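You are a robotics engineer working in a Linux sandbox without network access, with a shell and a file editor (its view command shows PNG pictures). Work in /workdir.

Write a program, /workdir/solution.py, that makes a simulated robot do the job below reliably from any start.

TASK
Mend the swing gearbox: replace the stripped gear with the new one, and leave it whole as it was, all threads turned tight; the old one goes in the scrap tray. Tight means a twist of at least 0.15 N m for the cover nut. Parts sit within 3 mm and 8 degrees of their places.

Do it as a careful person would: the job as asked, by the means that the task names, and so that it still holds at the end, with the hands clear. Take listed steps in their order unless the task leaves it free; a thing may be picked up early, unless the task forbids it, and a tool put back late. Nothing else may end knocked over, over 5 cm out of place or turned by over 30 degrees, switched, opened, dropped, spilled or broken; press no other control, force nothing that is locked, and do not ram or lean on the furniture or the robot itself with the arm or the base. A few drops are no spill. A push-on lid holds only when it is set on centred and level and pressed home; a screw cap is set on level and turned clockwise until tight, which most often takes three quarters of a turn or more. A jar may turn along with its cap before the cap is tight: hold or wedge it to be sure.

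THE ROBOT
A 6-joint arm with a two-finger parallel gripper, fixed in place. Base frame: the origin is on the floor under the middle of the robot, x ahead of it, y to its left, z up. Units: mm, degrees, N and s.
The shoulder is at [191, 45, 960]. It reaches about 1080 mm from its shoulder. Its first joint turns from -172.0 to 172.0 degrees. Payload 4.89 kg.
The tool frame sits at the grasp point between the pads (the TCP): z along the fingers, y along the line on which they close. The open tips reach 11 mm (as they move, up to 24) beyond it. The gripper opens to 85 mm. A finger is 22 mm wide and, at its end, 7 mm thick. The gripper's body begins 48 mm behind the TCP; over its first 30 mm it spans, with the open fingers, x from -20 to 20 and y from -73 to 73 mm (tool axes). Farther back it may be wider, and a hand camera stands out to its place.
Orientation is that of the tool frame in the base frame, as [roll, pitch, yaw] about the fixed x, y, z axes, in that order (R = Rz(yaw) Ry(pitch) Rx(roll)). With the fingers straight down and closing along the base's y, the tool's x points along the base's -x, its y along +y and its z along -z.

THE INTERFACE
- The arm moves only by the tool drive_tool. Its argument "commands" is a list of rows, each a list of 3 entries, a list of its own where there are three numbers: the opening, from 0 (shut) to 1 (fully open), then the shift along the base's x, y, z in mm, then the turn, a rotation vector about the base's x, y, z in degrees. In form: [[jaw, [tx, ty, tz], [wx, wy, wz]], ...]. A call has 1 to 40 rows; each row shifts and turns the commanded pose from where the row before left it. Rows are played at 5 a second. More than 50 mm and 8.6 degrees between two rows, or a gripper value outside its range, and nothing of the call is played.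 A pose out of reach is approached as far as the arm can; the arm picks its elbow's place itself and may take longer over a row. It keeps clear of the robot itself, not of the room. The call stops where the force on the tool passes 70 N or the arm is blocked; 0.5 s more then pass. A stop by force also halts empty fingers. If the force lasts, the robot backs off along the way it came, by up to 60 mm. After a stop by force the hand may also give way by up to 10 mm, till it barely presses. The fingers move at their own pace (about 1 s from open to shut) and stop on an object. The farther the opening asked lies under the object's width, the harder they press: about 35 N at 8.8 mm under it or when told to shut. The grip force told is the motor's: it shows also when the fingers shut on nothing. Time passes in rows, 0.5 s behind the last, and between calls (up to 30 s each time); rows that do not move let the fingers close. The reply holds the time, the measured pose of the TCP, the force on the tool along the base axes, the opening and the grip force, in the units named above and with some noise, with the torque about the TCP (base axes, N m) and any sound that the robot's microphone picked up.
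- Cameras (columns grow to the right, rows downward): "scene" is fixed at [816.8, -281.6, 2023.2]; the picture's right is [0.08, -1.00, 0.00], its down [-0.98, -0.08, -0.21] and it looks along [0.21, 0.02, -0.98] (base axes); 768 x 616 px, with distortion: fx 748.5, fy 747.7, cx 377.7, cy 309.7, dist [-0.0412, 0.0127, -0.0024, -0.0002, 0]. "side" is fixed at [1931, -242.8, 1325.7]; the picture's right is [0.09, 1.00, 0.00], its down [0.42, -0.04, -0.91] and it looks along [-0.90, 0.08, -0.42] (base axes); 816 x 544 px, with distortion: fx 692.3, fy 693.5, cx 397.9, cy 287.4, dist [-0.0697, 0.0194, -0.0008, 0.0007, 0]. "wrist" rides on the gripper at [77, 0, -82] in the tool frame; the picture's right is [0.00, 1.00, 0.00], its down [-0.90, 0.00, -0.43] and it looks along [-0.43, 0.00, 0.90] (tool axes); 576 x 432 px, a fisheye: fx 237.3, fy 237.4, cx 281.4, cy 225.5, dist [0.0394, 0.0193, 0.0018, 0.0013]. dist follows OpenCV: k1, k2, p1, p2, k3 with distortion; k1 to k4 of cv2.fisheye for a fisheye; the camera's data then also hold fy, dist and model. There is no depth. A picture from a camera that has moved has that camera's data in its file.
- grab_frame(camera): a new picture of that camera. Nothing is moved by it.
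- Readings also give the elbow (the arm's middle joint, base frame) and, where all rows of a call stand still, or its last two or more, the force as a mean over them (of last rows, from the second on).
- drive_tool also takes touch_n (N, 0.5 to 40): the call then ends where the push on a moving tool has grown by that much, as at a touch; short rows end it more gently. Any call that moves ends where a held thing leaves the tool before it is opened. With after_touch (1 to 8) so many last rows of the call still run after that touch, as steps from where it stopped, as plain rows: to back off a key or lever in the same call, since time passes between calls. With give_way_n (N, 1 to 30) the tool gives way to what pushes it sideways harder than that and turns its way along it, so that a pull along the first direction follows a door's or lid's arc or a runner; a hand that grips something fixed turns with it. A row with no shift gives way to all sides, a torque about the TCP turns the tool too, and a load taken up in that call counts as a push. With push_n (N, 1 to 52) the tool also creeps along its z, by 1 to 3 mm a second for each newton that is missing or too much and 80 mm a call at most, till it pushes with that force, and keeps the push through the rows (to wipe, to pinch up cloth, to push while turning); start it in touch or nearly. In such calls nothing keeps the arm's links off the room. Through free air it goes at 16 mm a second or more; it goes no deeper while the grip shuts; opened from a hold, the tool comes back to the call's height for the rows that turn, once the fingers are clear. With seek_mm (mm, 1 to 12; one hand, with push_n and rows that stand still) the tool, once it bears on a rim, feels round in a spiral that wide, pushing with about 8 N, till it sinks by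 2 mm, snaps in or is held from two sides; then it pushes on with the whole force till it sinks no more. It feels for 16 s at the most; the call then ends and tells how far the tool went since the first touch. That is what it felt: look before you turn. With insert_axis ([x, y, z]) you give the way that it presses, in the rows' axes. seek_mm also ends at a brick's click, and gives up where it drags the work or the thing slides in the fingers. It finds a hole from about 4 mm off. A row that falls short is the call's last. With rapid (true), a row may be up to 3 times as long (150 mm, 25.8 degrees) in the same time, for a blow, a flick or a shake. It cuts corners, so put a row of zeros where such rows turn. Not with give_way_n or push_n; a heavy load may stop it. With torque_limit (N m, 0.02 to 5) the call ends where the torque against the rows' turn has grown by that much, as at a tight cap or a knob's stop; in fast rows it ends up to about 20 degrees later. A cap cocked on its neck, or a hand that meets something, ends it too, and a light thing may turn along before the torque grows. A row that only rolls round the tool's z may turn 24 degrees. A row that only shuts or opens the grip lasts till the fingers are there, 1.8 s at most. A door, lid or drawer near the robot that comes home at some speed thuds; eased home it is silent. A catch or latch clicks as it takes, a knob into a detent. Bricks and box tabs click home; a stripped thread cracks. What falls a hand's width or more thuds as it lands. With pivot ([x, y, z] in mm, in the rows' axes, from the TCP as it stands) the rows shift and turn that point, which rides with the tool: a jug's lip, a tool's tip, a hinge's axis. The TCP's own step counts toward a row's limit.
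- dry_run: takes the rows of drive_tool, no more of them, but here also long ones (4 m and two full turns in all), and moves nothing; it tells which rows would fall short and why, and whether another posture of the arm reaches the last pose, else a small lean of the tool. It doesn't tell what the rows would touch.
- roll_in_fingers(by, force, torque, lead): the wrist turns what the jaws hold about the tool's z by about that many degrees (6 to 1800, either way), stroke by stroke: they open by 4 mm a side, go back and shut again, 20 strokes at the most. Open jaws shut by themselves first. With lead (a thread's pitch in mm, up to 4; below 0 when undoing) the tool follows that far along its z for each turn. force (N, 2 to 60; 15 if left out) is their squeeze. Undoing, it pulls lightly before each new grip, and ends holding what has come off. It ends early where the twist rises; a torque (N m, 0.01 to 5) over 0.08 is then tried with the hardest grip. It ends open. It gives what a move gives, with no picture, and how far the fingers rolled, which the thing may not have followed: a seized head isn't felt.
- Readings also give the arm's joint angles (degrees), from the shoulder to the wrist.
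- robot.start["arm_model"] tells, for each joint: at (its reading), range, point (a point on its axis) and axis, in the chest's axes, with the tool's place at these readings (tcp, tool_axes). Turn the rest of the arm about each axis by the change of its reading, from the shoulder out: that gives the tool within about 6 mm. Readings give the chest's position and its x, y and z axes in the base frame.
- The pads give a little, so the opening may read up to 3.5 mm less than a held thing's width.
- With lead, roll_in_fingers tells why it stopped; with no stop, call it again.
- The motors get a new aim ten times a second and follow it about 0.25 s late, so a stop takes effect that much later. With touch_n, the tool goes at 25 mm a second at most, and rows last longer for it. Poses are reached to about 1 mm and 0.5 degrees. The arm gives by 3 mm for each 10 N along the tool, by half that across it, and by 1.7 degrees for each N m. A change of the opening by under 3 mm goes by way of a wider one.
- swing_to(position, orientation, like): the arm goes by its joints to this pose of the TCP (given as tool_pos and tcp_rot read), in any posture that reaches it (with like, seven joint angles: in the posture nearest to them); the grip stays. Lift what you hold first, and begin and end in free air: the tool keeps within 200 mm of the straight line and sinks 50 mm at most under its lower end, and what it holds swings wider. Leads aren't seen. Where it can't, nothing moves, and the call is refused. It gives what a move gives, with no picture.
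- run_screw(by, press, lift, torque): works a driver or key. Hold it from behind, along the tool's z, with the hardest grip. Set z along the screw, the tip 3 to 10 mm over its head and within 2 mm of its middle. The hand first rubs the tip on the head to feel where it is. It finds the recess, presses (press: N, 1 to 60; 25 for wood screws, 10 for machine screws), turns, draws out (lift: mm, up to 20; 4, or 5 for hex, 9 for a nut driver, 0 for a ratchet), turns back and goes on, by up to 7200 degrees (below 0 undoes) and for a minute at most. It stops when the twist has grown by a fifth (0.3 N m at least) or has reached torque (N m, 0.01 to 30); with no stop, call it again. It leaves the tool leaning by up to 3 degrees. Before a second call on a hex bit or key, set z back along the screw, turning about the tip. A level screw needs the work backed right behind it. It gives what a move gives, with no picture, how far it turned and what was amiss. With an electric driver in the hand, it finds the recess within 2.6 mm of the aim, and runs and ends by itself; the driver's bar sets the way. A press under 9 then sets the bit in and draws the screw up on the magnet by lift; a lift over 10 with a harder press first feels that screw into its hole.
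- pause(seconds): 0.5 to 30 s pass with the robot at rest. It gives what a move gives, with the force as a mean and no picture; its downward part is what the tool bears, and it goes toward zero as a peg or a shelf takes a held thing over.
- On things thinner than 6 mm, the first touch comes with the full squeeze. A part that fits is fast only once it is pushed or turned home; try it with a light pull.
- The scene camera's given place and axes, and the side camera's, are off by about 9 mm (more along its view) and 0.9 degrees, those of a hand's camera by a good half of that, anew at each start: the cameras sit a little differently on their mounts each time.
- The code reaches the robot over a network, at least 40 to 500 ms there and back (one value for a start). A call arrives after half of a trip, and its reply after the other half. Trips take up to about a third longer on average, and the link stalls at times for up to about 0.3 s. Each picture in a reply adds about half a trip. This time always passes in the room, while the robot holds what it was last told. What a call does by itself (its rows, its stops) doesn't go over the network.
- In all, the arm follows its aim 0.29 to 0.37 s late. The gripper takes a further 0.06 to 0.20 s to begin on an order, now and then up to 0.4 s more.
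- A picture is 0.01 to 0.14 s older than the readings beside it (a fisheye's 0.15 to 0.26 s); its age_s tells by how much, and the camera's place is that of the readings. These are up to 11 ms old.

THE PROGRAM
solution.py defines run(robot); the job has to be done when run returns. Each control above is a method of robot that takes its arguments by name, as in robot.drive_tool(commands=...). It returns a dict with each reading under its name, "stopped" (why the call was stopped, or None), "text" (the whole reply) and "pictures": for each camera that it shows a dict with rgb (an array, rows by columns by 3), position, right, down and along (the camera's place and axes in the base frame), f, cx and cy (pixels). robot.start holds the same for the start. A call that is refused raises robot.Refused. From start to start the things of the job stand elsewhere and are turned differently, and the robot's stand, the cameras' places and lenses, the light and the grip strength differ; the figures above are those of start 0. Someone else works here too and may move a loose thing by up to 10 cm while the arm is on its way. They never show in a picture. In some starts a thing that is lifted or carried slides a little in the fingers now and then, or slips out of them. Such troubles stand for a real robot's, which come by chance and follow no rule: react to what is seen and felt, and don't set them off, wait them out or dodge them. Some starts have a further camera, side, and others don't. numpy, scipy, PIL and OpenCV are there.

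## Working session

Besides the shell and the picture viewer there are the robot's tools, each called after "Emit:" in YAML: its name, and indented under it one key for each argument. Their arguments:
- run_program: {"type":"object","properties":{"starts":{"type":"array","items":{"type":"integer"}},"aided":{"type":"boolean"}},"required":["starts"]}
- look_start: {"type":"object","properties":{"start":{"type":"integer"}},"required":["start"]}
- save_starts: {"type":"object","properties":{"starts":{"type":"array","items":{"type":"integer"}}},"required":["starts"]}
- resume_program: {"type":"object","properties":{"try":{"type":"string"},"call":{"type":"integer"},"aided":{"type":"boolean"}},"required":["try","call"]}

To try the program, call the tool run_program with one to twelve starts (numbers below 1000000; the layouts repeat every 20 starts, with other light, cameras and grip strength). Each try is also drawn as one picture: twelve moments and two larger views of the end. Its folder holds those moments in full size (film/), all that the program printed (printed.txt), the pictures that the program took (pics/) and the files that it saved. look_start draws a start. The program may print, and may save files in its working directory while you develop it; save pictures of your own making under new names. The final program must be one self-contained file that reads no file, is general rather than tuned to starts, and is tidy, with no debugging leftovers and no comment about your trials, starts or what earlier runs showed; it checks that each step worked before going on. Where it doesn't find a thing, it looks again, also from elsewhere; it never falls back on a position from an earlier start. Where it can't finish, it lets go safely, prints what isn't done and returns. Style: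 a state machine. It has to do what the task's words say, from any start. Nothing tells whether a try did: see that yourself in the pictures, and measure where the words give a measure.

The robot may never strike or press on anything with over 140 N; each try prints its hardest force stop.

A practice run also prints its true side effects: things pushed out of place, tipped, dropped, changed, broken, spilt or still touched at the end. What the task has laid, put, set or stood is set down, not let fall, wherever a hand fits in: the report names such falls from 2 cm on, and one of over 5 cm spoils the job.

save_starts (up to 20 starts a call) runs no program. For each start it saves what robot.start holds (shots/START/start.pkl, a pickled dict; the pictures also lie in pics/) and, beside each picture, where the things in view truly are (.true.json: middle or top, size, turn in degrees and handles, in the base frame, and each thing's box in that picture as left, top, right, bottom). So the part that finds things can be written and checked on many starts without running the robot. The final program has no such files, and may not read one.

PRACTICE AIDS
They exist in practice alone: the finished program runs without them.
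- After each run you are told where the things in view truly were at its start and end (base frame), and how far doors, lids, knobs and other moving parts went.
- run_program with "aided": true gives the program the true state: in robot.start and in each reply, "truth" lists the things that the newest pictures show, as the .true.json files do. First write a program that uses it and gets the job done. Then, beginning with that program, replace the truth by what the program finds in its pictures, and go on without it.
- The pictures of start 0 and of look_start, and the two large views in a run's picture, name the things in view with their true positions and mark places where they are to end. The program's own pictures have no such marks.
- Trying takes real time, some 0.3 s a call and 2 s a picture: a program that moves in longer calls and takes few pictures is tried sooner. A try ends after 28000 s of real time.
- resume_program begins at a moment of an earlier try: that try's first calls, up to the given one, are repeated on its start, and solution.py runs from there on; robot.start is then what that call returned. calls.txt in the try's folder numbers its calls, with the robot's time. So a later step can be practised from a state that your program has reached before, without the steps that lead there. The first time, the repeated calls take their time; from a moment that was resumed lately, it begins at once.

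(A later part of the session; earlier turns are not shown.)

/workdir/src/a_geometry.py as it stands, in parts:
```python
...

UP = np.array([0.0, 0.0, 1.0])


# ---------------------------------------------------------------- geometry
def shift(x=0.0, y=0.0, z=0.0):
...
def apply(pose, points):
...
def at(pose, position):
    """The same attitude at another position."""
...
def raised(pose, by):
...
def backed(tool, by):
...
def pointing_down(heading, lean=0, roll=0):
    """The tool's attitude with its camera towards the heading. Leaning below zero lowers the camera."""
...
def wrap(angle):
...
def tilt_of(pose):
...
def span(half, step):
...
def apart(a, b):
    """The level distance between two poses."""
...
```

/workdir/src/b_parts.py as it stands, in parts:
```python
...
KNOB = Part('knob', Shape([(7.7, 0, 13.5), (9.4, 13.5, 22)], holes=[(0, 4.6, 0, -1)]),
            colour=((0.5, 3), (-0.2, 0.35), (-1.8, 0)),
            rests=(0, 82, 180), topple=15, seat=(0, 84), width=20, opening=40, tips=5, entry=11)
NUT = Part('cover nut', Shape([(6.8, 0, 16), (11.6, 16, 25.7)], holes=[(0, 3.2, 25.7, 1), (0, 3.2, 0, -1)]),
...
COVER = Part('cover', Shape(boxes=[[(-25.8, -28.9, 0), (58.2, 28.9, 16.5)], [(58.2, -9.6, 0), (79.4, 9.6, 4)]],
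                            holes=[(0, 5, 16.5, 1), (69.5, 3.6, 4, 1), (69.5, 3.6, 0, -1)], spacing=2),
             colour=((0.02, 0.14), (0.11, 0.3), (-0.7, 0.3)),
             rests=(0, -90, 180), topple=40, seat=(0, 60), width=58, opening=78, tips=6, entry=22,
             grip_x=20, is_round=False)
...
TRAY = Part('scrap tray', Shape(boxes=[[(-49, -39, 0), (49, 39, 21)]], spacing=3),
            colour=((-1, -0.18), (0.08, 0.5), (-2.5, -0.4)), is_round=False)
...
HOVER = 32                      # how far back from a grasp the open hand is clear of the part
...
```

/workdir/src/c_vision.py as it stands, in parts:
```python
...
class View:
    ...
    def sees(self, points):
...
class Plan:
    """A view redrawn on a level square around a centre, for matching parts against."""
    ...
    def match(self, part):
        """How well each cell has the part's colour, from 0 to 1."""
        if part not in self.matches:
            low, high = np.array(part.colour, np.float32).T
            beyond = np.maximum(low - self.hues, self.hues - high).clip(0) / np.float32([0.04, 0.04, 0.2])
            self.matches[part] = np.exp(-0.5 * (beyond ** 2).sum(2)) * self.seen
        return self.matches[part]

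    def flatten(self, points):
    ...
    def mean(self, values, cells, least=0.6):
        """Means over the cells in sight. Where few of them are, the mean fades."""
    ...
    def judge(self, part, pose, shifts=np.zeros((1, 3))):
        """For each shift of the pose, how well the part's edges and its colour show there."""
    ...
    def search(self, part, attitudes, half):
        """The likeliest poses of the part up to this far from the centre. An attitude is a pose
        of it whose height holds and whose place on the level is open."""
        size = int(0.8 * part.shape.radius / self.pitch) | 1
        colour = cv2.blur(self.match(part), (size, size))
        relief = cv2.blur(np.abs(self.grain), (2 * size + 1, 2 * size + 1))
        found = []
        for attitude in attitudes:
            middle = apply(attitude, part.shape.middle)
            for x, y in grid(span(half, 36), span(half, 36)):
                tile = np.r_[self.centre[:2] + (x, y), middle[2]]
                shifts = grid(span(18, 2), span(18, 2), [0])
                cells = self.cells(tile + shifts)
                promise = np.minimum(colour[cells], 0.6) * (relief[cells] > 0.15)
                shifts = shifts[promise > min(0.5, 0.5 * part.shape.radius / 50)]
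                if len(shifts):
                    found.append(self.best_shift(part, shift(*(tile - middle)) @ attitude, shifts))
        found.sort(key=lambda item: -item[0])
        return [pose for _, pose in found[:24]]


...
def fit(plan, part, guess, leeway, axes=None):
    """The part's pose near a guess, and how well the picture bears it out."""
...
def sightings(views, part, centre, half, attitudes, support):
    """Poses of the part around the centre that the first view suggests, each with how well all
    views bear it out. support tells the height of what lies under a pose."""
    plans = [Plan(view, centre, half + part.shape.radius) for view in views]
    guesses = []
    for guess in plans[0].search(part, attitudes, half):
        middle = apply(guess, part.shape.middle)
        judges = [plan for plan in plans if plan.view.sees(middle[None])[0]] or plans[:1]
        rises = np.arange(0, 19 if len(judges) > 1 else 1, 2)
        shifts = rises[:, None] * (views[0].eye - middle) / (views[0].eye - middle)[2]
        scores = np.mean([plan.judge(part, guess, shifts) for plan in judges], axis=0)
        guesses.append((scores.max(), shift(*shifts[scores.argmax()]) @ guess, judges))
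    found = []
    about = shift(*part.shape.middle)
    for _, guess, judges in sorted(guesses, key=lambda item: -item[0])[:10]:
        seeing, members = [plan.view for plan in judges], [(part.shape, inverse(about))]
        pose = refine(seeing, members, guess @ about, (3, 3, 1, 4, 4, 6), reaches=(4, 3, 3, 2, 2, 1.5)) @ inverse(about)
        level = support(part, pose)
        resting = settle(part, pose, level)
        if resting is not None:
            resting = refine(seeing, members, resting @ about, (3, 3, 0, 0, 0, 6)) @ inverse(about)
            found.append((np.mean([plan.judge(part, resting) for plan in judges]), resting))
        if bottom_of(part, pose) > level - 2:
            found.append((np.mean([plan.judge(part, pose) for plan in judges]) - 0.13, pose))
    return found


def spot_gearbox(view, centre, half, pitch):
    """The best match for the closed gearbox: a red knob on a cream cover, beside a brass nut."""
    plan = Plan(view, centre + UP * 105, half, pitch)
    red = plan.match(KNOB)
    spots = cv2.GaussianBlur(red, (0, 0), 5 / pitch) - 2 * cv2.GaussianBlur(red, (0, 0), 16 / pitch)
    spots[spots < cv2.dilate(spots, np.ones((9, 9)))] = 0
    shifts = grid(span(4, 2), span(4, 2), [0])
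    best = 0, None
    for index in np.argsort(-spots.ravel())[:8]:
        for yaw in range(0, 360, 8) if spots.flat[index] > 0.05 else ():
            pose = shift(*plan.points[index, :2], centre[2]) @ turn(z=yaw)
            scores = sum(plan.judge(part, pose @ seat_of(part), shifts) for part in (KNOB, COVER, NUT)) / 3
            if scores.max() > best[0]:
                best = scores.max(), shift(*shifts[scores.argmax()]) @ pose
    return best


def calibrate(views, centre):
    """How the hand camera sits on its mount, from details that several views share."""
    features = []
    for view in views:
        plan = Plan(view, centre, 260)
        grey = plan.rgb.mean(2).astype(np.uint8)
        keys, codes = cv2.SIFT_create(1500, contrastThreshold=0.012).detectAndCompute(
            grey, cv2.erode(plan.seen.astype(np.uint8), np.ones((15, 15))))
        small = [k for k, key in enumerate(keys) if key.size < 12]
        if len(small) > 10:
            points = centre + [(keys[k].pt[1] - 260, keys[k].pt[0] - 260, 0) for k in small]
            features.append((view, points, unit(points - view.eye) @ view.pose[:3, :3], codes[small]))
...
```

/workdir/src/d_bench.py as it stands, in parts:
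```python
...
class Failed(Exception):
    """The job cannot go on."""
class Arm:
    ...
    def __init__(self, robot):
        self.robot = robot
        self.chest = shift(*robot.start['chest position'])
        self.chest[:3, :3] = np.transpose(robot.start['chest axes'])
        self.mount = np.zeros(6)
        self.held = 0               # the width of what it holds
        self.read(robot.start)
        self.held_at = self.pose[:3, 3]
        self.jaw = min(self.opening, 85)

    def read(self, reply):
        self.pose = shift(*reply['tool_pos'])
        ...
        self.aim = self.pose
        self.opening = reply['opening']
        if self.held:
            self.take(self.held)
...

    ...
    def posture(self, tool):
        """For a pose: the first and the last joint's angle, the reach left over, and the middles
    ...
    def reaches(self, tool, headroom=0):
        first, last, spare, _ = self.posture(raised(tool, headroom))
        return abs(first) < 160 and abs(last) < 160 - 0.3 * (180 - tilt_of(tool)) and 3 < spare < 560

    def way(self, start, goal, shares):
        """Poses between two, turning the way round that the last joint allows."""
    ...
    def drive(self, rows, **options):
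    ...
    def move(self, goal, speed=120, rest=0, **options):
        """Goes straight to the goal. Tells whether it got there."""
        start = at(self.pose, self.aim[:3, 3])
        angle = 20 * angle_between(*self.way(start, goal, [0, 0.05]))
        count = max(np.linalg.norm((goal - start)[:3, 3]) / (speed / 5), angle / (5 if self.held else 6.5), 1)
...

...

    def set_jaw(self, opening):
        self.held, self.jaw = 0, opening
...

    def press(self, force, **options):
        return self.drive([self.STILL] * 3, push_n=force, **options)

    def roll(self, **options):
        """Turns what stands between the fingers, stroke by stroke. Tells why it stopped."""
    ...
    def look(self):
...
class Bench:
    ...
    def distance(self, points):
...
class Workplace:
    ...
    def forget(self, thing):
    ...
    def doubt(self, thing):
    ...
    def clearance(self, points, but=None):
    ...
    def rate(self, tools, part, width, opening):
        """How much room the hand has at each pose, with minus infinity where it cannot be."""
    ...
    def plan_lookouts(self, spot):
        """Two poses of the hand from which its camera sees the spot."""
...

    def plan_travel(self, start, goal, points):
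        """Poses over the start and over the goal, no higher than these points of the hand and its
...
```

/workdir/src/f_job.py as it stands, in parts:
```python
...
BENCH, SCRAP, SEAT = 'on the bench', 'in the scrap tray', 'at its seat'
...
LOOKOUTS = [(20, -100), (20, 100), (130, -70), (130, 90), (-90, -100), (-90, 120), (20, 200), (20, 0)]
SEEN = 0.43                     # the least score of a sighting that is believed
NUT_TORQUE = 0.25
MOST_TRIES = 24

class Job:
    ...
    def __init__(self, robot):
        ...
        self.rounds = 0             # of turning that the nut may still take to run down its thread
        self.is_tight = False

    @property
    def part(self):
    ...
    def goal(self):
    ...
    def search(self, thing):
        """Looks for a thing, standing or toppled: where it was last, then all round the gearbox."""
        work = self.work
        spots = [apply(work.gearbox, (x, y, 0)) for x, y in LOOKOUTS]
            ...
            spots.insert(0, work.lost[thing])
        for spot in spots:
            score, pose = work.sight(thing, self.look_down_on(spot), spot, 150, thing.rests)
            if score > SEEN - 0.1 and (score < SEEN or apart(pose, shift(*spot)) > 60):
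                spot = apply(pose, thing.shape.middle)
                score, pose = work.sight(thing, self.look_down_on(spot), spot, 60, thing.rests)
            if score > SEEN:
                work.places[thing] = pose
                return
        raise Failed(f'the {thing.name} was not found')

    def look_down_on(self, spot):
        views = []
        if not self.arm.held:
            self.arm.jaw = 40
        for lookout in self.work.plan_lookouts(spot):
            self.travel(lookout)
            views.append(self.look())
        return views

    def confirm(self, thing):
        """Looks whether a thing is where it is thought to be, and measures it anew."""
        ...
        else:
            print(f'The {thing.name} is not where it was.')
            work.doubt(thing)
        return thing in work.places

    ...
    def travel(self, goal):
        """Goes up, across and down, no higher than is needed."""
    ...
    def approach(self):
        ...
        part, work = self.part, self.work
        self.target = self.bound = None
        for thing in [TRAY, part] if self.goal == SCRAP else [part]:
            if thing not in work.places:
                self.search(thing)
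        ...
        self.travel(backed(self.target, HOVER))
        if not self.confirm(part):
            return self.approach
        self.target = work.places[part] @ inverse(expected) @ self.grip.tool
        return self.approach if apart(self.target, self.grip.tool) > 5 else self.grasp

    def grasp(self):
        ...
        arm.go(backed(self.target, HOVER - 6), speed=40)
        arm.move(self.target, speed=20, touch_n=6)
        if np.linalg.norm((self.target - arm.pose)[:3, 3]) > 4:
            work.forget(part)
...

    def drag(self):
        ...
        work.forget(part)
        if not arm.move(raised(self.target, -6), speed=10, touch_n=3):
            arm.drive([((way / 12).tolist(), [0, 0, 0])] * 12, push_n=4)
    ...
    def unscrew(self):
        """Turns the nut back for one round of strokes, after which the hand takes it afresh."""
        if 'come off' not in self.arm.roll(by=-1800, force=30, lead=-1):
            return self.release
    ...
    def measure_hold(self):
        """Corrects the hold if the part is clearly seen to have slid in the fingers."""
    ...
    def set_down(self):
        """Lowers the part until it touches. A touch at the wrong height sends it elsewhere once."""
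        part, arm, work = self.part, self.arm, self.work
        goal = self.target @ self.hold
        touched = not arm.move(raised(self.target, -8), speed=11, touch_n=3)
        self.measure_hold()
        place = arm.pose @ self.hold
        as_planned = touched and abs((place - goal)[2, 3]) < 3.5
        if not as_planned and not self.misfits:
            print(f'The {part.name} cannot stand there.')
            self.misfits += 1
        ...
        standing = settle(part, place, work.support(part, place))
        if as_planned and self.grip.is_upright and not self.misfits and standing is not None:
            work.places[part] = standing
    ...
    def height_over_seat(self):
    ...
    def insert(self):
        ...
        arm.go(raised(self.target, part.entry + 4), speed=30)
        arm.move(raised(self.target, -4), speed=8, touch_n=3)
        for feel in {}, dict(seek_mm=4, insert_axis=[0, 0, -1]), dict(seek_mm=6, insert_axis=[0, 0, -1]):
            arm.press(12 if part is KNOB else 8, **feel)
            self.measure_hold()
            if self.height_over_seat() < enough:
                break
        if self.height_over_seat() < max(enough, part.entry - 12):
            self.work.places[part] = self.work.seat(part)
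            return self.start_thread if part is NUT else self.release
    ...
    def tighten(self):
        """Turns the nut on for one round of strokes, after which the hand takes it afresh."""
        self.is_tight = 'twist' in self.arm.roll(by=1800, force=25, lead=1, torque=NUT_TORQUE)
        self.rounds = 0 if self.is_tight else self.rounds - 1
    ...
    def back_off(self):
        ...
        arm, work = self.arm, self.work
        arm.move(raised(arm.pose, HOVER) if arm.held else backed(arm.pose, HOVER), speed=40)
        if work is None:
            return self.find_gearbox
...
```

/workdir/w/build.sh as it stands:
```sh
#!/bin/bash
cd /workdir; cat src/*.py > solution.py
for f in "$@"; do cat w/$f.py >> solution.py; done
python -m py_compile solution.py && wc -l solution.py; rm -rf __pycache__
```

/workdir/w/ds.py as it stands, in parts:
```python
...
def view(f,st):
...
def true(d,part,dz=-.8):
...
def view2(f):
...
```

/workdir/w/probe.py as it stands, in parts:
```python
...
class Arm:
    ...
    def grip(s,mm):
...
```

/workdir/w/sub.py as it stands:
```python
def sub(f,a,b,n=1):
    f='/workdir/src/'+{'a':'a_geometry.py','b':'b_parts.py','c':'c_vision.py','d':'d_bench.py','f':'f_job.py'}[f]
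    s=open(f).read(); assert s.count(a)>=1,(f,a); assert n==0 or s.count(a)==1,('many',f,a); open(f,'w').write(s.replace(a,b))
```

```bash
cd /workdir/w; python - <<'E'
from sub import sub
# colour under clipping
sub('c','''            low, high = np.array(part.colour, np.float32).T
            beyond = np.maximum(low - self.hues, self.hues - high).clip(0) / np.float32([0.04, 0.04, 0.2])
''','''            low, high = np.array(part.colour, np.float32).T
            hidden = np.float32(0.2) * (self.rgb > 248)     # how much brighter a blown-out channel may truly be
            beyond = np.maximum(low - self.hues - hidden, self.hues - high - hidden[..., [1, 2, 2]] * np.float32([1, 1, 0]))
            beyond = beyond.clip(0) / np.float32([0.04, 0.04, 0.2])
''')
sub('b','rests=(0, 82, 180), topple=15','rests=(0, 82, 126, 180), topple=15')
sub('c','''    """Poses of the part around the centre that the first view suggests, each with how well all
    views bear it out. support tells the height of what lies under a pose."""''','''    """Poses of the part around the centre, each with how well all views bear it out. A wide area
    is searched in the first view alone. support tells the height of what lies under a pose."""''')
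sub('c','''    for guess in plans[0].search(part, attitudes, half):
        middle = apply(guess, part.shape.middle)
        judges = [plan for plan in plans if plan.view.sees(middle[None])[0]] or plans[:1]
        rises = np.arange(0, 19 if len(judges) > 1 else 1, 2)
        shifts = rises[:, None] * (views[0].eye - middle) / (views[0].eye - middle)[2]
        scores = np.mean([plan.judge(part, guess, shifts) for plan in judges], axis=0)
        guesses.append((scores.max(), shift(*shifts[scores.argmax()]) @ guess, judges))
''','''    for finder in plans[:1 if half > 30 else 2]:
        for guess in finder.search(part, attitudes, half):
            middle = apply(guess, part.shape.middle)
            judges = [plan for plan in plans if plan.view.sees(middle[None])[0]] or [finder]
            rises = np.arange(0, 19 if len(judges) > 1 else 1, 2)
            shifts = rises[:, None] * (finder.view.eye - middle) / (finder.view.eye - middle)[2]
            scores = np.mean([plan.judge(part, guess, shifts) for plan in judges], axis=0)
            guesses.append((scores.max(), shift(*shifts[scores.argmax()]) @ guess, judges))
''')
sub('c','sorted(guesses, key=lambda item: -item[0])[:10]','sorted(guesses, key=first_of, reverse=True)[:12]')
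sub('c','found.sort(key=lambda item: -item[0])','found.sort(key=first_of, reverse=True)')
# arm
sub('d','''        self.held_at = self.pose[:3, 3]
        self.jaw''','''        self.held_at = self.pose[:3, 3]
        self.came_from = self.pose
        self.jaw''')
sub('d','''        self.held = 0               # the width of what it holds
''','''        self.held = 0               # the width of what it holds
        self.told = ''              # the text of the last reply
''')
sub('d','''        self.opening = reply['opening']
''','''        self.opening, self.told = reply['opening'], reply.get('text', '')
''')
sub('d','''        first, last, spare, _ = self.posture(raised(tool, headroom))
        return abs(first) < 160 and abs(last) < 160 - 0.3 * (180 - tilt_of(tool)) and 3 < spare < 560
''','''        """Whether the pose is within the joints' ranges, and neither too far nor too near the body."""
        first, last, spare, _ = self.posture(raised(tool, headroom))
        lean = 180 - tilt_of(tool)
        return abs(first) < 160 and abs(last) < 160 - 0.3 * lean and 3 < spare < min(580, 620 - 3 * lean)
''')
sub('d','''        start = at(self.pose, self.aim[:3, 3])
''','''        start = self.came_from = at(self.pose, self.aim[:3, 3])
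''')
sub('d','''    def set_jaw(self, opening):''','''    def touch(self, goal, speed, force):
        """Goes gently towards the goal. Tells whether it met something on the way."""
        return not self.move(goal, speed, touch_n=force) and 'force on the tool' in self.told

    def set_jaw(self, opening):''')
sub('d','''        return self.drive([self.STILL] * 3, push_n=force, **options)''','''        self.drive([self.STILL] * 3, push_n=force, **options)''')
sub('d','''    def plan_travel(self''','''    def plan_close_looks(self, thing, pose):
        """Two poses of the hand just over the thing, from which its camera sees it from two sides."""
        middle, top = apply(pose, thing.shape.middle), apply(pose, thing.shape.dots)[:, 2].max()
        headings = span(180, 30)
        for rise in range(40, 140, 20):
            tools = [at(self.gearbox, (*middle[:2], top + rise)) @ pointing_down(180 + by) for by in headings]
            room = self.rate(tools, thing, 40, 40)
            lines = np.array([np.linspace(middle, apply(tool, CAMERA), 25)[3:] for tool in tools])
            sight = np.minimum(self.clearance(lines, thing), self.bench.distance(lines).min(1))
            scores = np.where(room > 12, sight.clip(-10, 10) - 0.04 * np.abs(headings), -np.inf)
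            others = np.where(np.abs(wrap(headings - headings[scores.argmax()])) >= 60, scores, -np.inf)
            if others.max() > -np.inf:
                return [tools[others.argmax()], tools[scores.argmax()]]
        return self.plan_lookouts(middle)

    def plan_travel(self''')
sub('a','''UP = np.array([0.0, 0.0, 1.0])
''','''UP = np.array([0.0, 0.0, 1.0])
CAMERA = 77, 0, -82             # the hand camera's place in the tool frame
''')
# job
sub('f','''SEEN = 0.43                     # the least score of a sighting that is believed
NUT_TORQUE = 0.25
''','''SEEN = 0.43                     # the least score of a sighting that is believed at once
FAINT = 0.28                    # the least that is worth a closer look, or a try if nothing is better
NUT_TORQUE = 0.18
''')
sub('f','''        """Looks for a thing, standing or toppled: where it was last, then all round the gearbox."""''',
'''        """Looks for a thing, standing or toppled: where it was last, then all round the gearbox.
        What shows from high up is made sure of from close by."""''')
sub('f','''        for spot in spots:
            score, pose = work.sight(thing, self.look_down_on(spot), spot, 150, thing.rests)
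            if score > SEEN - 0.1 and (score < SEEN or apart(pose, shift(*spot)) > 60):
                spot = apply(pose, thing.shape.middle)
                score, pose = work.sight(thing, self.look_down_on(spot), spot, 60, thing.rests)
            if score > SEEN:
                work.places[thing] = pose
                return
        raise Failed(f'the {thing.name} was not found')

    def look_down_on(self, spot):
        views = []
        if not self.arm.held:
            self.arm.jaw = 40
        for lookout in self.work.plan_lookouts(spot):
            self.travel(lookout)
            views.append(self.look())
        return views
''','''        best = 0, None
        for spot in spots:
            views = self.look_from(work.plan_lookouts(spot))
            score, pose = work.sight(thing, views, spot, 150, thing.rests)
            if score > FAINT:
                views = self.look_from(work.plan_close_looks(thing, pose)) + views[:1]
                best = max(best, work.sight(thing, views, apply(pose, thing.shape.middle), 30, thing.rests), key=first_of)
            if best[0] > SEEN + 0.1:
                break
        if best[0] < FAINT:
            raise Failed(f'the {thing.name} was not found')
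        work.places[thing] = best[1]

    def look_from(self, lookouts):
        views = []
        self.arm.jaw = 40
        for lookout in lookouts:
            self.travel(lookout)
            views.append(self.look())
        return views
''')
sub('f','''            print(f'The {thing.name} is not where it was.')
            work.doubt(thing)
''','''            print(f'The {thing.name} is not seen where it was.')
            work.forget(thing)
''')
sub('f','''        self.target = self.bound = None
        for thing in [TRAY, part]''','''        self.target = self.bound = None
        was_known = part in work.places
        for thing in [TRAY, part]''')
sub('f','''        if not self.confirm(part):
            return self.approach
        self.target''','''        if not self.confirm(part):
            if was_known:
                return self.approach
            work.places[part] = expected
        self.target''')
sub('f',"self.arm.roll(by=-1800, force=30, lead=-1)","self.arm.roll(by=-1800, force=60, lead=-1)")
sub('f',"roll(by=1800, force=25, lead=1","roll(by=1800, force=60, lead=1")
sub('f','''        if not arm.move(raised(self.target, -6), speed=10, touch_n=3):''','''        if arm.touch(raised(self.target, -6), 10, 3):''')
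sub('f','''        arm.move(self.target, speed=20, touch_n=6)
''','''        arm.touch(self.target, 20, 6)
''')
sub('f','''        """Lowers the part until it touches. A touch at the wrong height sends it elsewhere once."""''',
'''        """Lowers the part until it touches. No touch, or one at the wrong height, sends it elsewhere."""''')
sub('f','''        touched = not arm.move(raised(self.target, -8), speed=11, touch_n=3)
        self.measure_hold()
        place = arm.pose @ self.hold
        as_planned = touched and abs((place - goal)[2, 3]) < 3.5
        if not as_planned and not self.misfits:
''','''        is_sure = self.grip.is_upright and not self.misfits
        leeway = 3.5 if is_sure else 8 + 6 * self.misfits
        touched = arm.touch(raised(self.target, -leeway - 4.5), 11, 3)
        self.measure_hold()
        place = arm.pose @ self.hold
        if not touched or abs((place - goal)[2, 3]) > leeway:
''')
sub('f','''        if as_planned and self.grip.is_upright and not self.misfits and standing is not None:''','''        if is_sure and standing is not None:''')
sub('f','''        arm.move(raised(self.target, -4), speed=8, touch_n=3)
        for feel in {}, dict(seek_mm=4, insert_axis=[0, 0, -1]), dict(seek_mm=6, insert_axis=[0, 0, -1]):
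            arm.press(12 if part is KNOB else 8, **feel)
            self.measure_hold()
            if self.height_over_seat() < enough:
                break
        if self.height_over_seat() < max(enough, part.entry - 12):
''','''        arm.touch(raised(self.target, -4), 8, 3)
        told = arm.told
        for feel in {}, dict(seek_mm=4, insert_axis=[0, 0, -1]), dict(seek_mm=6, insert_axis=[0, 0, -1]):
            arm.press(12 if part is KNOB else 8, **feel)
            told += arm.told
            self.measure_hold()
            if self.height_over_seat() < enough:
                break
        is_down = self.height_over_seat() < max(enough, part.entry - 12) and apart(arm.pose, self.target) < 4
        if is_down and (part is not KNOB or 'snap' in told or self.misfits):
''')
sub('f','''        arm.move(raised(arm.pose, HOVER) if arm.held else backed(arm.pose, HOVER), speed=40)
''','''        came_from = arm.came_from
        if not arm.move(raised(arm.pose, HOVER) if arm.held else backed(arm.pose, HOVER), speed=40):
            arm.move(came_from, speed=40)
''')
sub('f','''        self.is_tight = 'twist' in self.arm.roll(by=1800, force=60, lead=1, torque=NUT_TORQUE)
        self.rounds = 0 if self.is_tight else self.rounds - 1
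        self.bound = SEAT if self.is_tight else None
''','''        is_tight = 'twist' in self.arm.roll(by=1800, force=60, lead=1, torque=NUT_TORQUE)
        self.rounds = 0 if is_tight else self.rounds - 1
        self.bound = SEAT if is_tight else None
''')
sub('f','''        self.is_tight = False
''','')
E
grep -n "is_tight\|look_down_on" ../src/*; ./build.sh harness drops; python - <<E
from ds import *
for f in sorted(glob.glob('/workdir/runs/029_start21/snap*'))[-25:][::2]:
    v=view2(f); T=true(v.d,COVER); p=Plan(v,apply(T,COVER.shape.middle),110); print(f[-22:],'%.2f %.2f'%(p.judge(COVER,T)[0],fit(p,COVER,T,(3,3,0,0,0,4))[0]))
E
```

```text
../src/f_job.py:361:        is_tight = 'twist' in self.arm.roll(by=1800, force=60, lead=1, torque=NUT_TORQUE)
../src/f_job.py:362:        self.rounds = 0 if is_tight else self.rounds - 1
../src/f_job.py:363:        self.bound = SEAT if is_tight else None
1596 solution.py
t21/snap_024_carry.pkl 0.33 0.45
21/snap_026_verify.pkl 0.55 0.68
21/snap_028_verify.pkl 0.85 0.87
21/snap_030_verify.pkl 0.75 0.74
21/snap_032_verify.pkl 0.39 0.38
21/snap_034_verify.pkl 0.39 0.41
21/snap_036_verify.pkl 0.78 0.88
21/snap_038_verify.pkl 0.80 0.86
21/snap_040_verify.pkl 0.49 0.49
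21/snap_042_verify.pkl 0.72 0.71
21/snap_044_verify.pkl 0.01 0.04
21/snap_046_verify.pkl -0.01 -0.02
21/snap_048_verify.pkl 0.70 0.69
```

```bash
cd /workdir; w/build.sh harness; cat > w/low.sh <<'E'
#!/bin/bash
# low.sh runprefix : weak sightings, large errors and troubles of each run
for d in /workdir/runs/$1*; do echo "## $(basename $d) $(tail -1 $d/log.txt | cut -c1-60)"
python - $d/log.txt <<'P'
import sys,re
for l in open(sys.argv[1]):
    m=re.match(r'  (again|sight) ([a-z ]+) (-?[0-9.]+) .*?(?:err \[(.*?)\].*)?$',l.rstrip())
    if m:
        e=max(abs(float(x)) for x in m[4].split()[:2]) if m[4] else 0
        if float(m[3])<.58 or e>1.7: print(l.rstrip()[:120])
    elif l.startswith('!!') and not re.search('bench\.|seat\.|tray\.|mended|time',l): print(l.rstrip())
P
done
E
chmod +x w/low.sh
```

```text
1571 solution.py
```

Emit:
run_program:
  starts: [21,40,42,44,45,49,50,51,52,53,54,56]
  aided: true

```text
start 21: the program ran to its end; ended at 814 s after 245 calls; force stops 0; side effects: none; picture: runs/038_start21/film.png
truly, at the start (base frame, mm): new gear middle [831.0, -193.0, 774.0], turned 103.0 degrees; clutch spindle middle [738.0, -160.0, 829.0], turned 45.0 degrees; gearbox cover middle [757.0, -141.0, 828.0], turned 45.0 degrees; cover nut middle [787.0, -111.0, 837.0], turned 45.0 degrees; swing knob middle [738.0, -160.0, 855.0], turned 45.0 degrees; scrap top [882.0, -51.0, 764.0], turned 48.0 degrees; insulating tape middle [530.0, -64.0, 769.0], turned -135.0 degrees
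truly, at the end (base frame, mm): new gear middle [758.0, -140.0, 818.0], turned 104.0 degrees; clutch spindle middle [738.0, -160.0, 829.0], turned 45.0 degrees; gearbox cover middle [756.0, -141.0, 828.0], turned 45.0 degrees; cover nut middle [787.0, -111.0, 837.0], turned 20.0 degrees; swing knob middle [738.0, -160.0, 855.0], turned 45.0 degrees; stripped gear middle [883.0, -52.0, 778.0], turned 45.0 degrees; scrap top [882.0, -51.0, 764.0], turned 48.0 degrees; wire brush middle [739.0, 11.0, 780.0], turned -138.0 degrees; scrap tray middle [882.0, -51.0, 771.0], turned 48.0 degrees; insulating tape middle [530.0, -64.0, 769.0], turned -135.0 degrees; paint brush middle [721.0, 85.0, 768.0], turned -127.0 degrees; woven basket middle [549.0, 122.0, 809.0], turned -135.0 degrees
truly, parts that move: tare key slides from 0 (shut) to 2 (open) mm: -0 at the start, -0 to -0 on the way, -0 at the end
The gearbox is mended.
time 813.9 cpu 81 pics 64 calls 245

start 40: the program ran to its end; ended at 899 s after 335 calls; force stops 0; side effects: none; picture: runs/038_start40/film.png
truly, at the start (base frame, mm): new gear middle [804.0, -396.0, 774.0], turned -167.0 degrees; gearbox cover middle [828.0, -212.0, 828.0], turned 45.0 degrees; cover nut middle [858.0, -182.0, 837.0], turned 45.0 degrees; swing knob middle [809.0, -231.0, 855.0], turned 45.0 degrees; scrap top [932.0, -127.0, 764.0], turned 118.0 degrees; cream fan top cover middle [403.0, 75.0, 817.0], turned -65.0 degrees; cream fan stator middle [403.0, 75.0, 837.0], turned -65.0 degrees; cream fan bottom cover middle [403.0, 75.0, 778.0], turned -65.0 degrees; steel bush middle [506.0, 258.0, 770.0], turned -135.0 degrees; woven basket middle [620.0, 52.0, 809.0], turned -135.0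 degrees; winding wire spool middle [633.0, 300.0, 787.0], turned -135.0 degrees
truly, at the end (base frame, mm): new gear middle [829.0, -211.0, 818.0], turned 136.0 degrees; clutch spindle middle [809.0, -230.0, 829.0], turned 30.0 degrees; gearbox cover middle [828.0, -212.0, 828.0], turned 45.0 degrees; cover nut middle [797.0, -368.0, 773.0], turned -45.0 degrees; swing knob middle [939.0, -237.0, 771.0], turned 30.0 degrees; stripped gear middle [932.0, -127.0, 778.0], turned 45.0 degrees; scrap top [932.0, -127.0, 764.0], turned 118.0 degrees; scrap tray middle [932.0, -127.0, 771.0], turned 118.0 degrees; wire brush middle [809.0, -60.0, 780.0], turned -143.0 degrees; insulating tape middle [601.0, -134.0, 769.0], turned -135.0 degrees; paint brush middle [792.0, 14.0, 768.0], turned -127.0 degrees
truly, parts that move: tare key slides from 0 (shut) to 2 (open) mm: -0 at the start, -0 to -0 on the way, -0 at the end
The cover nut slipped.
The new gear is not seen where it was.
The cover nut slipped.
The hand did not get through.
The hand did not get through.
The hand did not get through.
The hand did not get through.
The hand did not get through.
The hand did not get through.
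The hand did not get through.
The hand did not get through.
The hand did not get through.
The hand did not get through.
Stopping: too many tries.
time 898.8 cpu 193 pics 89 calls 335

start 42: the program ran to its end; ended at 804 s after 246 calls; force stops 0; side effects: none; picture: runs/038_start42/film.png
truly, at the start (base frame, mm): new gear middle [688.0, 372.0, 774.0], turned 66.0 degrees; gearbox cover middle [585.0, 385.0, 828.0], turned 90.0 degrees; cover nut middle [585.0, 428.0, 837.0], turned 90.0 degrees; swing knob middle [585.0, 358.0, 855.0], turned 90.0 degrees; scrap top [570.0, 519.0, 764.0], turned -99.0 degrees; bunch of burnt copper wire middle [184.0, 759.0, 879.0], turned -90.0 degrees; bunch of burnt copper wire middle [146.0, 759.0, 879.0], turned 180.0 degrees; woven basket middle [252.0, 425.0, 809.0], turned -90.0 degrees; winder crank middle [164.0, 776.0, 867.0], turned to 0.0 degrees (shut 0.0, open 360.0); bunch of burnt copper wire middle [184.0, 797.0, 879.0], turned 0.0 degrees; bunch of burnt copper wire middle [146.0, 797.0, 879.0], turned 90.0 degrees; steel mesh middle [230.0, 600.0, 762.0], turned -90.0 degrees; turn counter middle [209.0, 758.0, 827.0], turned to 0.0 degrees (shut 0.0, open 360.0); winding wire spool middle [86.0, 609.0, 787.0], turned -90.0 degrees; fan canopy middle [315.0, 717.0, 785.0], turned -90.0 degrees; paint brush middle [400.0, 520.0, 768.0], turned -82.0 degrees
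truly, at the end (base frame, mm): new gear middle [585.0, 386.0, 818.0], turned 67.0 degrees; gearbox cover middle [585.0, 386.0, 828.0], turned 90.0 degrees; cover nut middle [585.0, 428.0, 837.0], turned 72.0 degrees; swing knob middle [585.0, 359.0, 855.0], turned 89.0 degrees; stripped gear middle [571.0, 520.0, 778.0], turned 90.0 degrees; scrap top [570.0, 519.0, 764.0], turned -99.0 degrees; wire brush middle [465.0, 480.0, 780.0], turned -93.0 degrees; scrap tray middle [570.0, 519.0, 771.0], turned -99.0 degrees; insulating tape middle [370.0, 280.0, 769.0], turned -90.0 degrees; paint brush middle [400.0, 520.0, 768.0], turned -82.0 degrees; woven basket middle [252.0, 425.0, 809.0], turned -90.0 degrees
truly, parts that move: winder crank turns from 0 (shut) to 360 (open) degrees: 0 at the start, 0 to 0 on the way, 0 at the end; turn counter turns from 0 (shut) to 360 (open) degrees: 0 at the start, 0 to 0 on the way, 0 at the end; tare key slides from 0 (shut) to 2 (open) mm: -0 at the start, -0 to -0 on the way, -0 at the end
The gearbox is mended.
time 804.4 cpu 84 pics 64 calls 246

start 44: the program ran to its end; ended at 874 s after 263 calls; force stops 0; side effects: none; picture: runs/038_start44/film.png
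truly, at the start (base frame, mm): new gear middle [764.0, -330.0, 774.0], turned 2.0 degrees; gearbox cover middle [792.0, -176.0, 828.0], turned 45.0 degrees; cover nut middle [822.0, -146.0, 837.0], turned 45.0 degrees; swing knob middle [773.0, -195.0, 855.0], turned 45.0 degrees; scrap top [897.0, -90.0, 764.0], turned -71.0 degrees; woven basket middle [585.0, 87.0, 809.0], turned -135.0 degrees; wire brush middle [774.0, -25.0, 780.0], turned -138.0 degrees; insulating tape middle [566.0, -99.0, 769.0], turned -135.0 degrees; paint brush middle [757.0, 50.0, 768.0], turned -127.0 degrees; cream fan top cover middle [368.0, 110.0, 817.0], turned -65.0 degrees
truly, at the end (base frame, mm): new gear middle [793.0, -176.0, 818.0], turned -65.0 degrees; gearbox cover middle [793.0, -176.0, 828.0], turned 45.0 degrees; cover nut middle [822.0, -146.0, 837.0], turned 22.0 degrees; swing knob middle [773.0, -196.0, 855.0], turned 178.0 degrees; stripped gear middle [896.0, -91.0, 778.0], turned 45.0 degrees; scrap top [897.0, -90.0, 764.0], turned -71.0 degrees; wire brush middle [774.0, -25.0, 780.0], turned -138.0 degrees; scrap tray middle [897.0, -90.0, 771.0], turned -71.0 degrees; insulating tape middle [566.0, -99.0, 769.0], turned -135.0 degrees; paint brush middle [757.0, 50.0, 768.0], turned -127.0 degrees; woven basket middle [585.0, 87.0, 809.0], turned -135.0 degrees
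truly, parts that move: tare key slides from 0 (shut) to 2 (open) mm: -0 at the start, -0 to -0 on the way, -0 at the end
The knob is not seen where it was.
The gearbox is mended.
time 873.4 cpu 85 pics 70 calls 263

start 45: the program ran to its end; ended at 935 s after 271 calls; force stops 0; side effects: none; picture: runs/038_start45/film.png
truly, at the start (base frame, mm): new gear middle [775.0, -346.0, 774.0], turned 84.0 degrees; gearbox cover middle [757.0, -212.0, 828.0], turned 45.0 degrees; cover nut middle [787.0, -182.0, 837.0], turned 45.0 degrees; swing knob middle [738.0, -231.0, 855.0], turned 45.0 degrees; scrap top [882.0, -122.0, 764.0], turned 48.0 degrees
truly, at the end (base frame, mm): new gear middle [758.0, -211.0, 818.0], turned 83.0 degrees; gearbox cover middle [757.0, -212.0, 828.0], turned 45.0 degrees; cover nut middle [787.0, -182.0, 837.0], turned 4.0 degrees; swing knob middle [738.0, -231.0, 855.0], turned 45.0 degrees; stripped gear middle [883.0, -121.0, 778.0], turned 45.0 degrees; scrap top [882.0, -122.0, 764.0], turned 48.0 degrees; wire brush middle [739.0, -60.0, 780.0], turned -138.0 degrees; scrap tray middle [882.0, -122.0, 771.0], turned 48.0 degrees; insulating tape middle [530.0, -134.0, 769.0], turned -135.0 degrees; paint brush middle [721.0, 14.0, 768.0], turned -127.0 degrees; woven basket middle [549.0, 52.0, 809.0], turned -135.0 degrees
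truly, parts that move: tare key slides from 0 (shut) to 2 (open) mm: -0 at the start, -0 to -0 on the way, -0 at the end
The cover slipped.
The cover nut is not seen where it was.
The gearbox is mended.
time 934.6 cpu 127 pics 76 calls 271

start 49: the program ran to its end; ended at 809 s after 256 calls; force stops 0; side effects: none; picture: runs/038_start49/film.png
truly, at the start (base frame, mm): new gear middle [809.0, -317.0, 774.0], turned -150.0 degrees; clutch spindle middle [738.0, -231.0, 829.0], turned 45.0 degrees; gearbox cover middle [757.0, -212.0, 828.0], turned 45.0 degrees; cover nut middle [787.0, -182.0, 837.0], turned 45.0 degrees; swing knob middle [738.0, -231.0, 855.0], turned 45.0 degrees; scrap top [849.0, -114.0, 764.0], turned -146.0 degrees; insulating tape middle [530.0, -134.0, 769.0], turned -135.0 degrees; wire brush middle [739.0, -60.0, 780.0], turned -138.0 degrees; woven basket middle [549.0, 52.0, 809.0], turned -135.0 degrees; paint brush middle [721.0, 14.0, 768.0], turned -127.0 degrees; cream fan top cover middle [332.0, 75.0, 817.0], turned -65.0 degrees; scrap tray middle [849.0, -114.0, 771.0], turned -146.0 degrees; cream fan stator middle [332.0, 75.0, 837.0], turned -65.0 degrees; cream fan bottom cover middle [332.0, 75.0, 778.0], turned -65.0 degrees
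truly, at the end (base frame, mm): new gear middle [758.0, -211.0, 818.0], turned -152.0 degrees; clutch spindle middle [738.0, -231.0, 829.0], turned 45.0 degrees; gearbox cover middle [758.0, -212.0, 828.0], turned 45.0 degrees; cover nut middle [787.0, -182.0, 837.0], turned 2.0 degrees; swing knob middle [738.0, -231.0, 855.0], turned 45.0 degrees; stripped gear middle [850.0, -114.0, 778.0], turned 45.0 degrees; scrap top [849.0, -114.0, 764.0], turned -146.0 degrees; wire brush middle [739.0, -60.0, 780.0], turned -138.0 degrees; scrap tray middle [849.0, -114.0, 771.0], turned -146.0 degrees; insulating tape middle [530.0, -134.0, 769.0], turned -135.0 degrees; paint brush middle [721.0, 14.0, 768.0], turned -127.0 degrees; woven basket middle [549.0, 52.0, 809.0], turned -135.0 degrees
truly, parts that move: tare key slides from 0 (shut) to 2 (open) mm: -0 at the start, -0 to -0 on the way, -0 at the end; top drawer slides from 0 (shut) to 340 (open) mm: 12 at the start, 12 to 12 on the way, 12 at the end
The knob did not go in.
The gearbox is mended.
time 809.1 cpu 83 pics 67 calls 256

start 50: the program ran to its end; ended at 820 s after 238 calls; force stops 0; side effects: none; picture: runs/038_start50/film.png
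truly, at the start (base frame, mm): new gear middle [784.0, -296.0, 774.0], turned -168.0 degrees; gearbox cover middle [792.0, -106.0, 828.0], turned 45.0 degrees; cover nut middle [822.0, -76.0, 837.0], turned 45.0 degrees; swing knob middle [773.0, -125.0, 855.0], turned 45.0 degrees; scrap top [884.0, -165.0, 764.0], turned 140.0 degrees; woven basket middle [585.0, 158.0, 809.0], turned -135.0 degrees; insulating tape middle [566.0, -28.0, 769.0], turned -135.0 degrees; cream fan top cover middle [368.0, 181.0, 817.0], turned -65.0 degrees; cream fan stator middle [368.0, 181.0, 837.0], turned -65.0 degrees; wire brush middle [774.0, 46.0, 780.0], turned -138.0 degrees; cream fan bottom cover middle [368.0, 181.0, 778.0], turned -65.0 degrees; paint brush middle [757.0, 120.0, 768.0], turned -127.0 degrees; steel mesh middle [693.0, 297.0, 762.0], turned -135.0 degrees; steel bush middle [471.0, 364.0, 770.0], turned -135.0 degrees; winding wire spool middle [597.0, 406.0, 787.0], turned -135.0 degrees
truly, at the end (base frame, mm): new gear middle [793.0, -105.0, 818.0], turned -159.0 degrees; gearbox cover middle [792.0, -106.0, 828.0], turned 45.0 degrees; cover nut middle [822.0, -75.0, 837.0], turned 33.0 degrees; swing knob middle [773.0, -125.0, 855.0], turned 54.0 degrees; stripped gear middle [885.0, -165.0, 778.0], turned 46.0 degrees; scrap top [884.0, -165.0, 764.0], turned 140.0 degrees; scrap tray middle [884.0, -165.0, 771.0], turned 140.0 degrees; wire brush middle [774.0, 46.0, 780.0], turned -138.0 degrees; insulating tape middle [566.0, -28.0, 769.0], turned -135.0 degrees; paint brush middle [757.0, 120.0, 768.0], turned -127.0 degrees; woven basket middle [585.0, 158.0, 809.0], turned -135.0 degrees
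truly, parts that move: tare key slides from 0 (shut) to 2 (open) mm: -0 at the start, -0 to -0 on the way, -0 at the end; turn counter turns from 0 (shut) to 360 (open) degrees: 0 at the start, 0 to 0 on the way, 0 at the end
The gearbox is mended.
time 819.4 cpu 111 pics 64 calls 238

start 51: the program ran to its end; ended at 780 s after 239 calls; force stops 0; side effects: none; picture: runs/038_start51/film.png
truly, at the start (base frame, mm): new gear middle [589.0, 510.0, 774.0], turned 92.0 degrees; clutch spindle middle [635.0, 358.0, 829.0], turned 90.0 degrees; gearbox cover middle [635.0, 385.0, 828.0], turned 90.0 degrees; cover nut middle [635.0, 428.0, 837.0], turned 90.0 degrees; swing knob middle [635.0, 358.0, 855.0], turned 90.0 degrees; scrap top [711.0, 490.0, 764.0], turned -56.0 degrees; woven basket middle [302.0, 425.0, 809.0], turned -90.0 degrees; cream fan top cover middle [132.0, 288.0, 817.0], turned -20.0 degrees; cream fan stator middle [132.0, 288.0, 837.0], turned -20.0 degrees; steel bush middle [76.0, 490.0, 770.0], turned -90.0 degrees; winding wire spool middle [136.0, 609.0, 787.0], turned -90.0 degrees; cream fan bottom cover middle [132.0, 288.0, 778.0], turned -20.0 degrees; steel mesh middle [280.0, 600.0, 762.0], turned -90.0 degrees; bunch of burnt copper wire middle [196.0, 759.0, 879.0], turned 180.0 degrees; bunch of burnt copper wire middle [234.0, 759.0, 879.0], turned -90.0 degrees; winder crank middle [214.0, 776.0, 867.0], turned to 0.0 degrees (shut 0.0, open 360.0)
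truly, at the end (base frame, mm): new gear middle [635.0, 386.0, 818.0], turned 92.0 degrees; clutch spindle middle [635.0, 359.0, 829.0], turned 90.0 degrees; gearbox cover middle [635.0, 385.0, 828.0], turned 90.0 degrees; cover nut middle [635.0, 428.0, 837.0], turned 70.0 degrees; swing knob middle [635.0, 359.0, 855.0], turned 90.0 degrees; stripped gear middle [712.0, 491.0, 778.0], turned 90.0 degrees; scrap top [711.0, 490.0, 764.0], turned -56.0 degrees; wire brush middle [515.0, 480.0, 780.0], turned -93.0 degrees; scrap tray middle [711.0, 490.0, 771.0], turned -56.0 degrees; insulating tape middle [420.0, 280.0, 769.0], turned -90.0 degrees; paint brush middle [450.0, 520.0, 768.0], turned -82.0 degrees; woven basket middle [302.0, 425.0, 809.0], turned -90.0 degrees
truly, parts that move: winder crank turns from 0 (shut) to 360 (open) degrees: 0 at the start, 0 to 0 on the way, 0 at the end; tare key slides from 0 (shut) to 2 (open) mm: -0 at the start, -0 to -0 on the way, -0 at the end
The gearbox is mended.
time 780.3 cpu 80 pics 63 calls 239

start 52: the program ran to its end; ended at 857 s after 239 calls; force stops 0; side effects: none; picture: runs/038_start52/film.png
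truly, at the start (base frame, mm): new gear middle [710.0, 384.0, 774.0], turned 34.0 degrees; gearbox cover middle [585.0, 386.0, 828.0], turned 90.0 degrees; cover nut middle [585.0, 428.0, 837.0], turned 90.0 degrees; swing knob middle [585.0, 358.0, 855.0], turned 90.0 degrees; scrap top [610.0, 537.0, 764.0], turned 93.0 degrees
truly, at the end (base frame, mm): new gear middle [585.0, 386.0, 818.0], turned 33.0 degrees; gearbox cover middle [585.0, 385.0, 828.0], turned 90.0 degrees; cover nut middle [585.0, 428.0, 837.0], turned 70.0 degrees; swing knob middle [585.0, 359.0, 855.0], turned 90.0 degrees; stripped gear middle [607.0, 537.0, 778.0], turned 90.0 degrees; scrap top [610.0, 537.0, 764.0], turned 93.0 degrees; wire brush middle [465.0, 480.0, 780.0], turned -93.0 degrees; scrap tray middle [610.0, 537.0, 771.0], turned 93.0 degrees; insulating tape middle [370.0, 280.0, 769.0], turned -90.0 degrees; paint brush middle [400.0, 520.0, 768.0], turned -82.0 degrees; woven basket middle [252.0, 425.0, 809.0], turned -90.0 degrees
truly, parts that move: tare key slides from 0 (shut) to 2 (open) mm: -0 at the start, -0 to -0 on the way, -0 at the end
The gearbox is mended.
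time 857.1 cpu 84 pics 64 calls 239

start 53: the program ran to its end; ended at 890 s after 269 calls; force stops 0; side effects: none; picture: runs/038_start53/film.png
truly, at the start (base frame, mm): new gear middle [958.0, -203.0, 774.0], turned 47.0 degrees; gearbox cover middle [898.0, -141.0, 828.0], turned 45.0 degrees; cover nut middle [928.0, -111.0, 837.0], turned 45.0 degrees; swing knob middle [879.0, -160.0, 855.0], turned 45.0 degrees; scrap top [1023.0, -51.0, 764.0], turned 48.0 degrees
truly, at the end (base frame, mm): new gear middle [899.0, -140.0, 818.0], turned 46.0 degrees; gearbox cover middle [898.0, -141.0, 828.0], turned 45.0 degrees; cover nut middle [928.0, -111.0, 837.0], turned 26.0 degrees; swing knob middle [880.0, -160.0, 855.0], turned 45.0 degrees; stripped gear middle [1023.0, -50.0, 778.0], turned 30.0 degrees; scrap top [1023.0, -51.0, 764.0], turned 48.0 degrees; wire brush middle [880.0, 11.0, 780.0], turned -138.0 degrees; scrap tray middle [1023.0, -51.0, 771.0], turned 48.0 degrees; insulating tape middle [672.0, -64.0, 769.0], turned -135.0 degrees; paint brush middle [863.0, 85.0, 768.0], turned -127.0 degrees; woven basket middle [691.0, 122.0, 809.0], turned -135.0 degrees
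truly, parts that move: top drawer slides from 0 (shut) to 340 (open) mm: 12 at the start, 12 to 12 on the way, 12 at the end; tare key slides from 0 (shut) to 2 (open) mm: -0 at the start, -0 to -0 on the way, -0 at the end
The gearbox is mended.
time 889.6 cpu 86 pics 72 calls 269

start 54: the program ran to its end; ended at 773 s after 251 calls; force stops 0; side effects: none; picture: runs/038_start54/film.png
truly, at the start (base frame, mm): new gear middle [795.0, -117.0, 774.0], turned -170.0 degrees; gearbox cover middle [722.0, -35.0, 828.0], turned 45.0 degrees; cover nut middle [752.0, -5.0, 837.0], turned 45.0 degrees; swing knob middle [703.0, -54.0, 855.0], turned 45.0 degrees; scrap top [846.0, 54.0, 764.0], turned 48.0 degrees; insulating tape middle [495.0, 42.0, 769.0], turned -135.0 degrees; wire brush middle [704.0, 117.0, 780.0], turned -138.0 degrees; woven basket middle [514.0, 228.0, 809.0], turned -135.0 degrees; paint brush middle [686.0, 191.0, 768.0], turned -127.0 degrees; scrap tray middle [846.0, 54.0, 771.0], turned 48.0 degrees
truly, at the end (base frame, mm): new gear middle [722.0, -34.0, 818.0], turned -170.0 degrees; gearbox cover middle [722.0, -35.0, 828.0], turned 45.0 degrees; cover nut middle [752.0, -5.0, 837.0], turned 33.0 degrees; swing knob middle [703.0, -54.0, 855.0], turned 44.0 degrees; stripped gear middle [848.0, 56.0, 778.0], turned 45.0 degrees; scrap top [846.0, 54.0, 764.0], turned 48.0 degrees; wire brush middle [704.0, 117.0, 780.0], turned -138.0 degrees; scrap tray middle [846.0, 54.0, 771.0], turned 48.0 degrees; insulating tape middle [495.0, 42.0, 769.0], turned -135.0 degrees; paint brush middle [686.0, 191.0, 768.0], turned -127.0 degrees; woven basket middle [514.0, 228.0, 809.0], turned -135.0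 degrees
truly, parts that move: tare key slides from 0 (shut) to 2 (open) mm: -0 at the start, -0 to -0 on the way, -0 at the end
The gearbox is mended.
time 772.8 cpu 84 pics 64 calls 251

start 56: the program ran to its end; ended at 806 s after 253 calls; force stops 0; side effects: none; picture: runs/038_start56/film.png
truly, at the start (base frame, mm): new gear middle [802.0, -309.0, 774.0], turned -145.0 degrees; gearbox cover middle [757.0, -212.0, 828.0], turned 45.0 degrees; cover nut middle [787.0, -182.0, 837.0], turned 45.0 degrees; swing knob middle [738.0, -231.0, 855.0], turned 45.0 degrees; scrap top [846.0, -111.0, 764.0], turned 43.0 degrees
truly, at the end (base frame, mm): new gear middle [757.0, -211.0, 818.0], turned -146.0 degrees; gearbox cover middle [757.0, -212.0, 828.0], turned 45.0 degrees; cover nut middle [787.0, -182.0, 837.0], turned 13.0 degrees; swing knob middle [738.0, -231.0, 855.0], turned 45.0 degrees; stripped gear middle [847.0, -110.0, 778.0], turned 45.0 degrees; scrap top [846.0, -111.0, 764.0], turned 43.0 degrees; wire brush middle [739.0, -60.0, 780.0], turned -138.0 degrees; scrap tray middle [846.0, -111.0, 771.0], turned 43.0 degrees; insulating tape middle [530.0, -134.0, 769.0], turned -135.0 degrees; paint brush middle [721.0, 14.0, 768.0], turned -127.0 degrees; woven basket middle [549.0, 52.0, 809.0], turned -135.0 degrees
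truly, parts that move: tare key slides from 0 (shut) to 2 (open) mm: -0 at the start, -0 to -0 on the way, -0 at the end; top drawer slides from 0 (shut) to 340 (open) mm: 12 at the start, 12 to 12 on the way, 12 at the end
The gearbox is mended.
time 806.0 cpu 82 pics 64 calls 253
```

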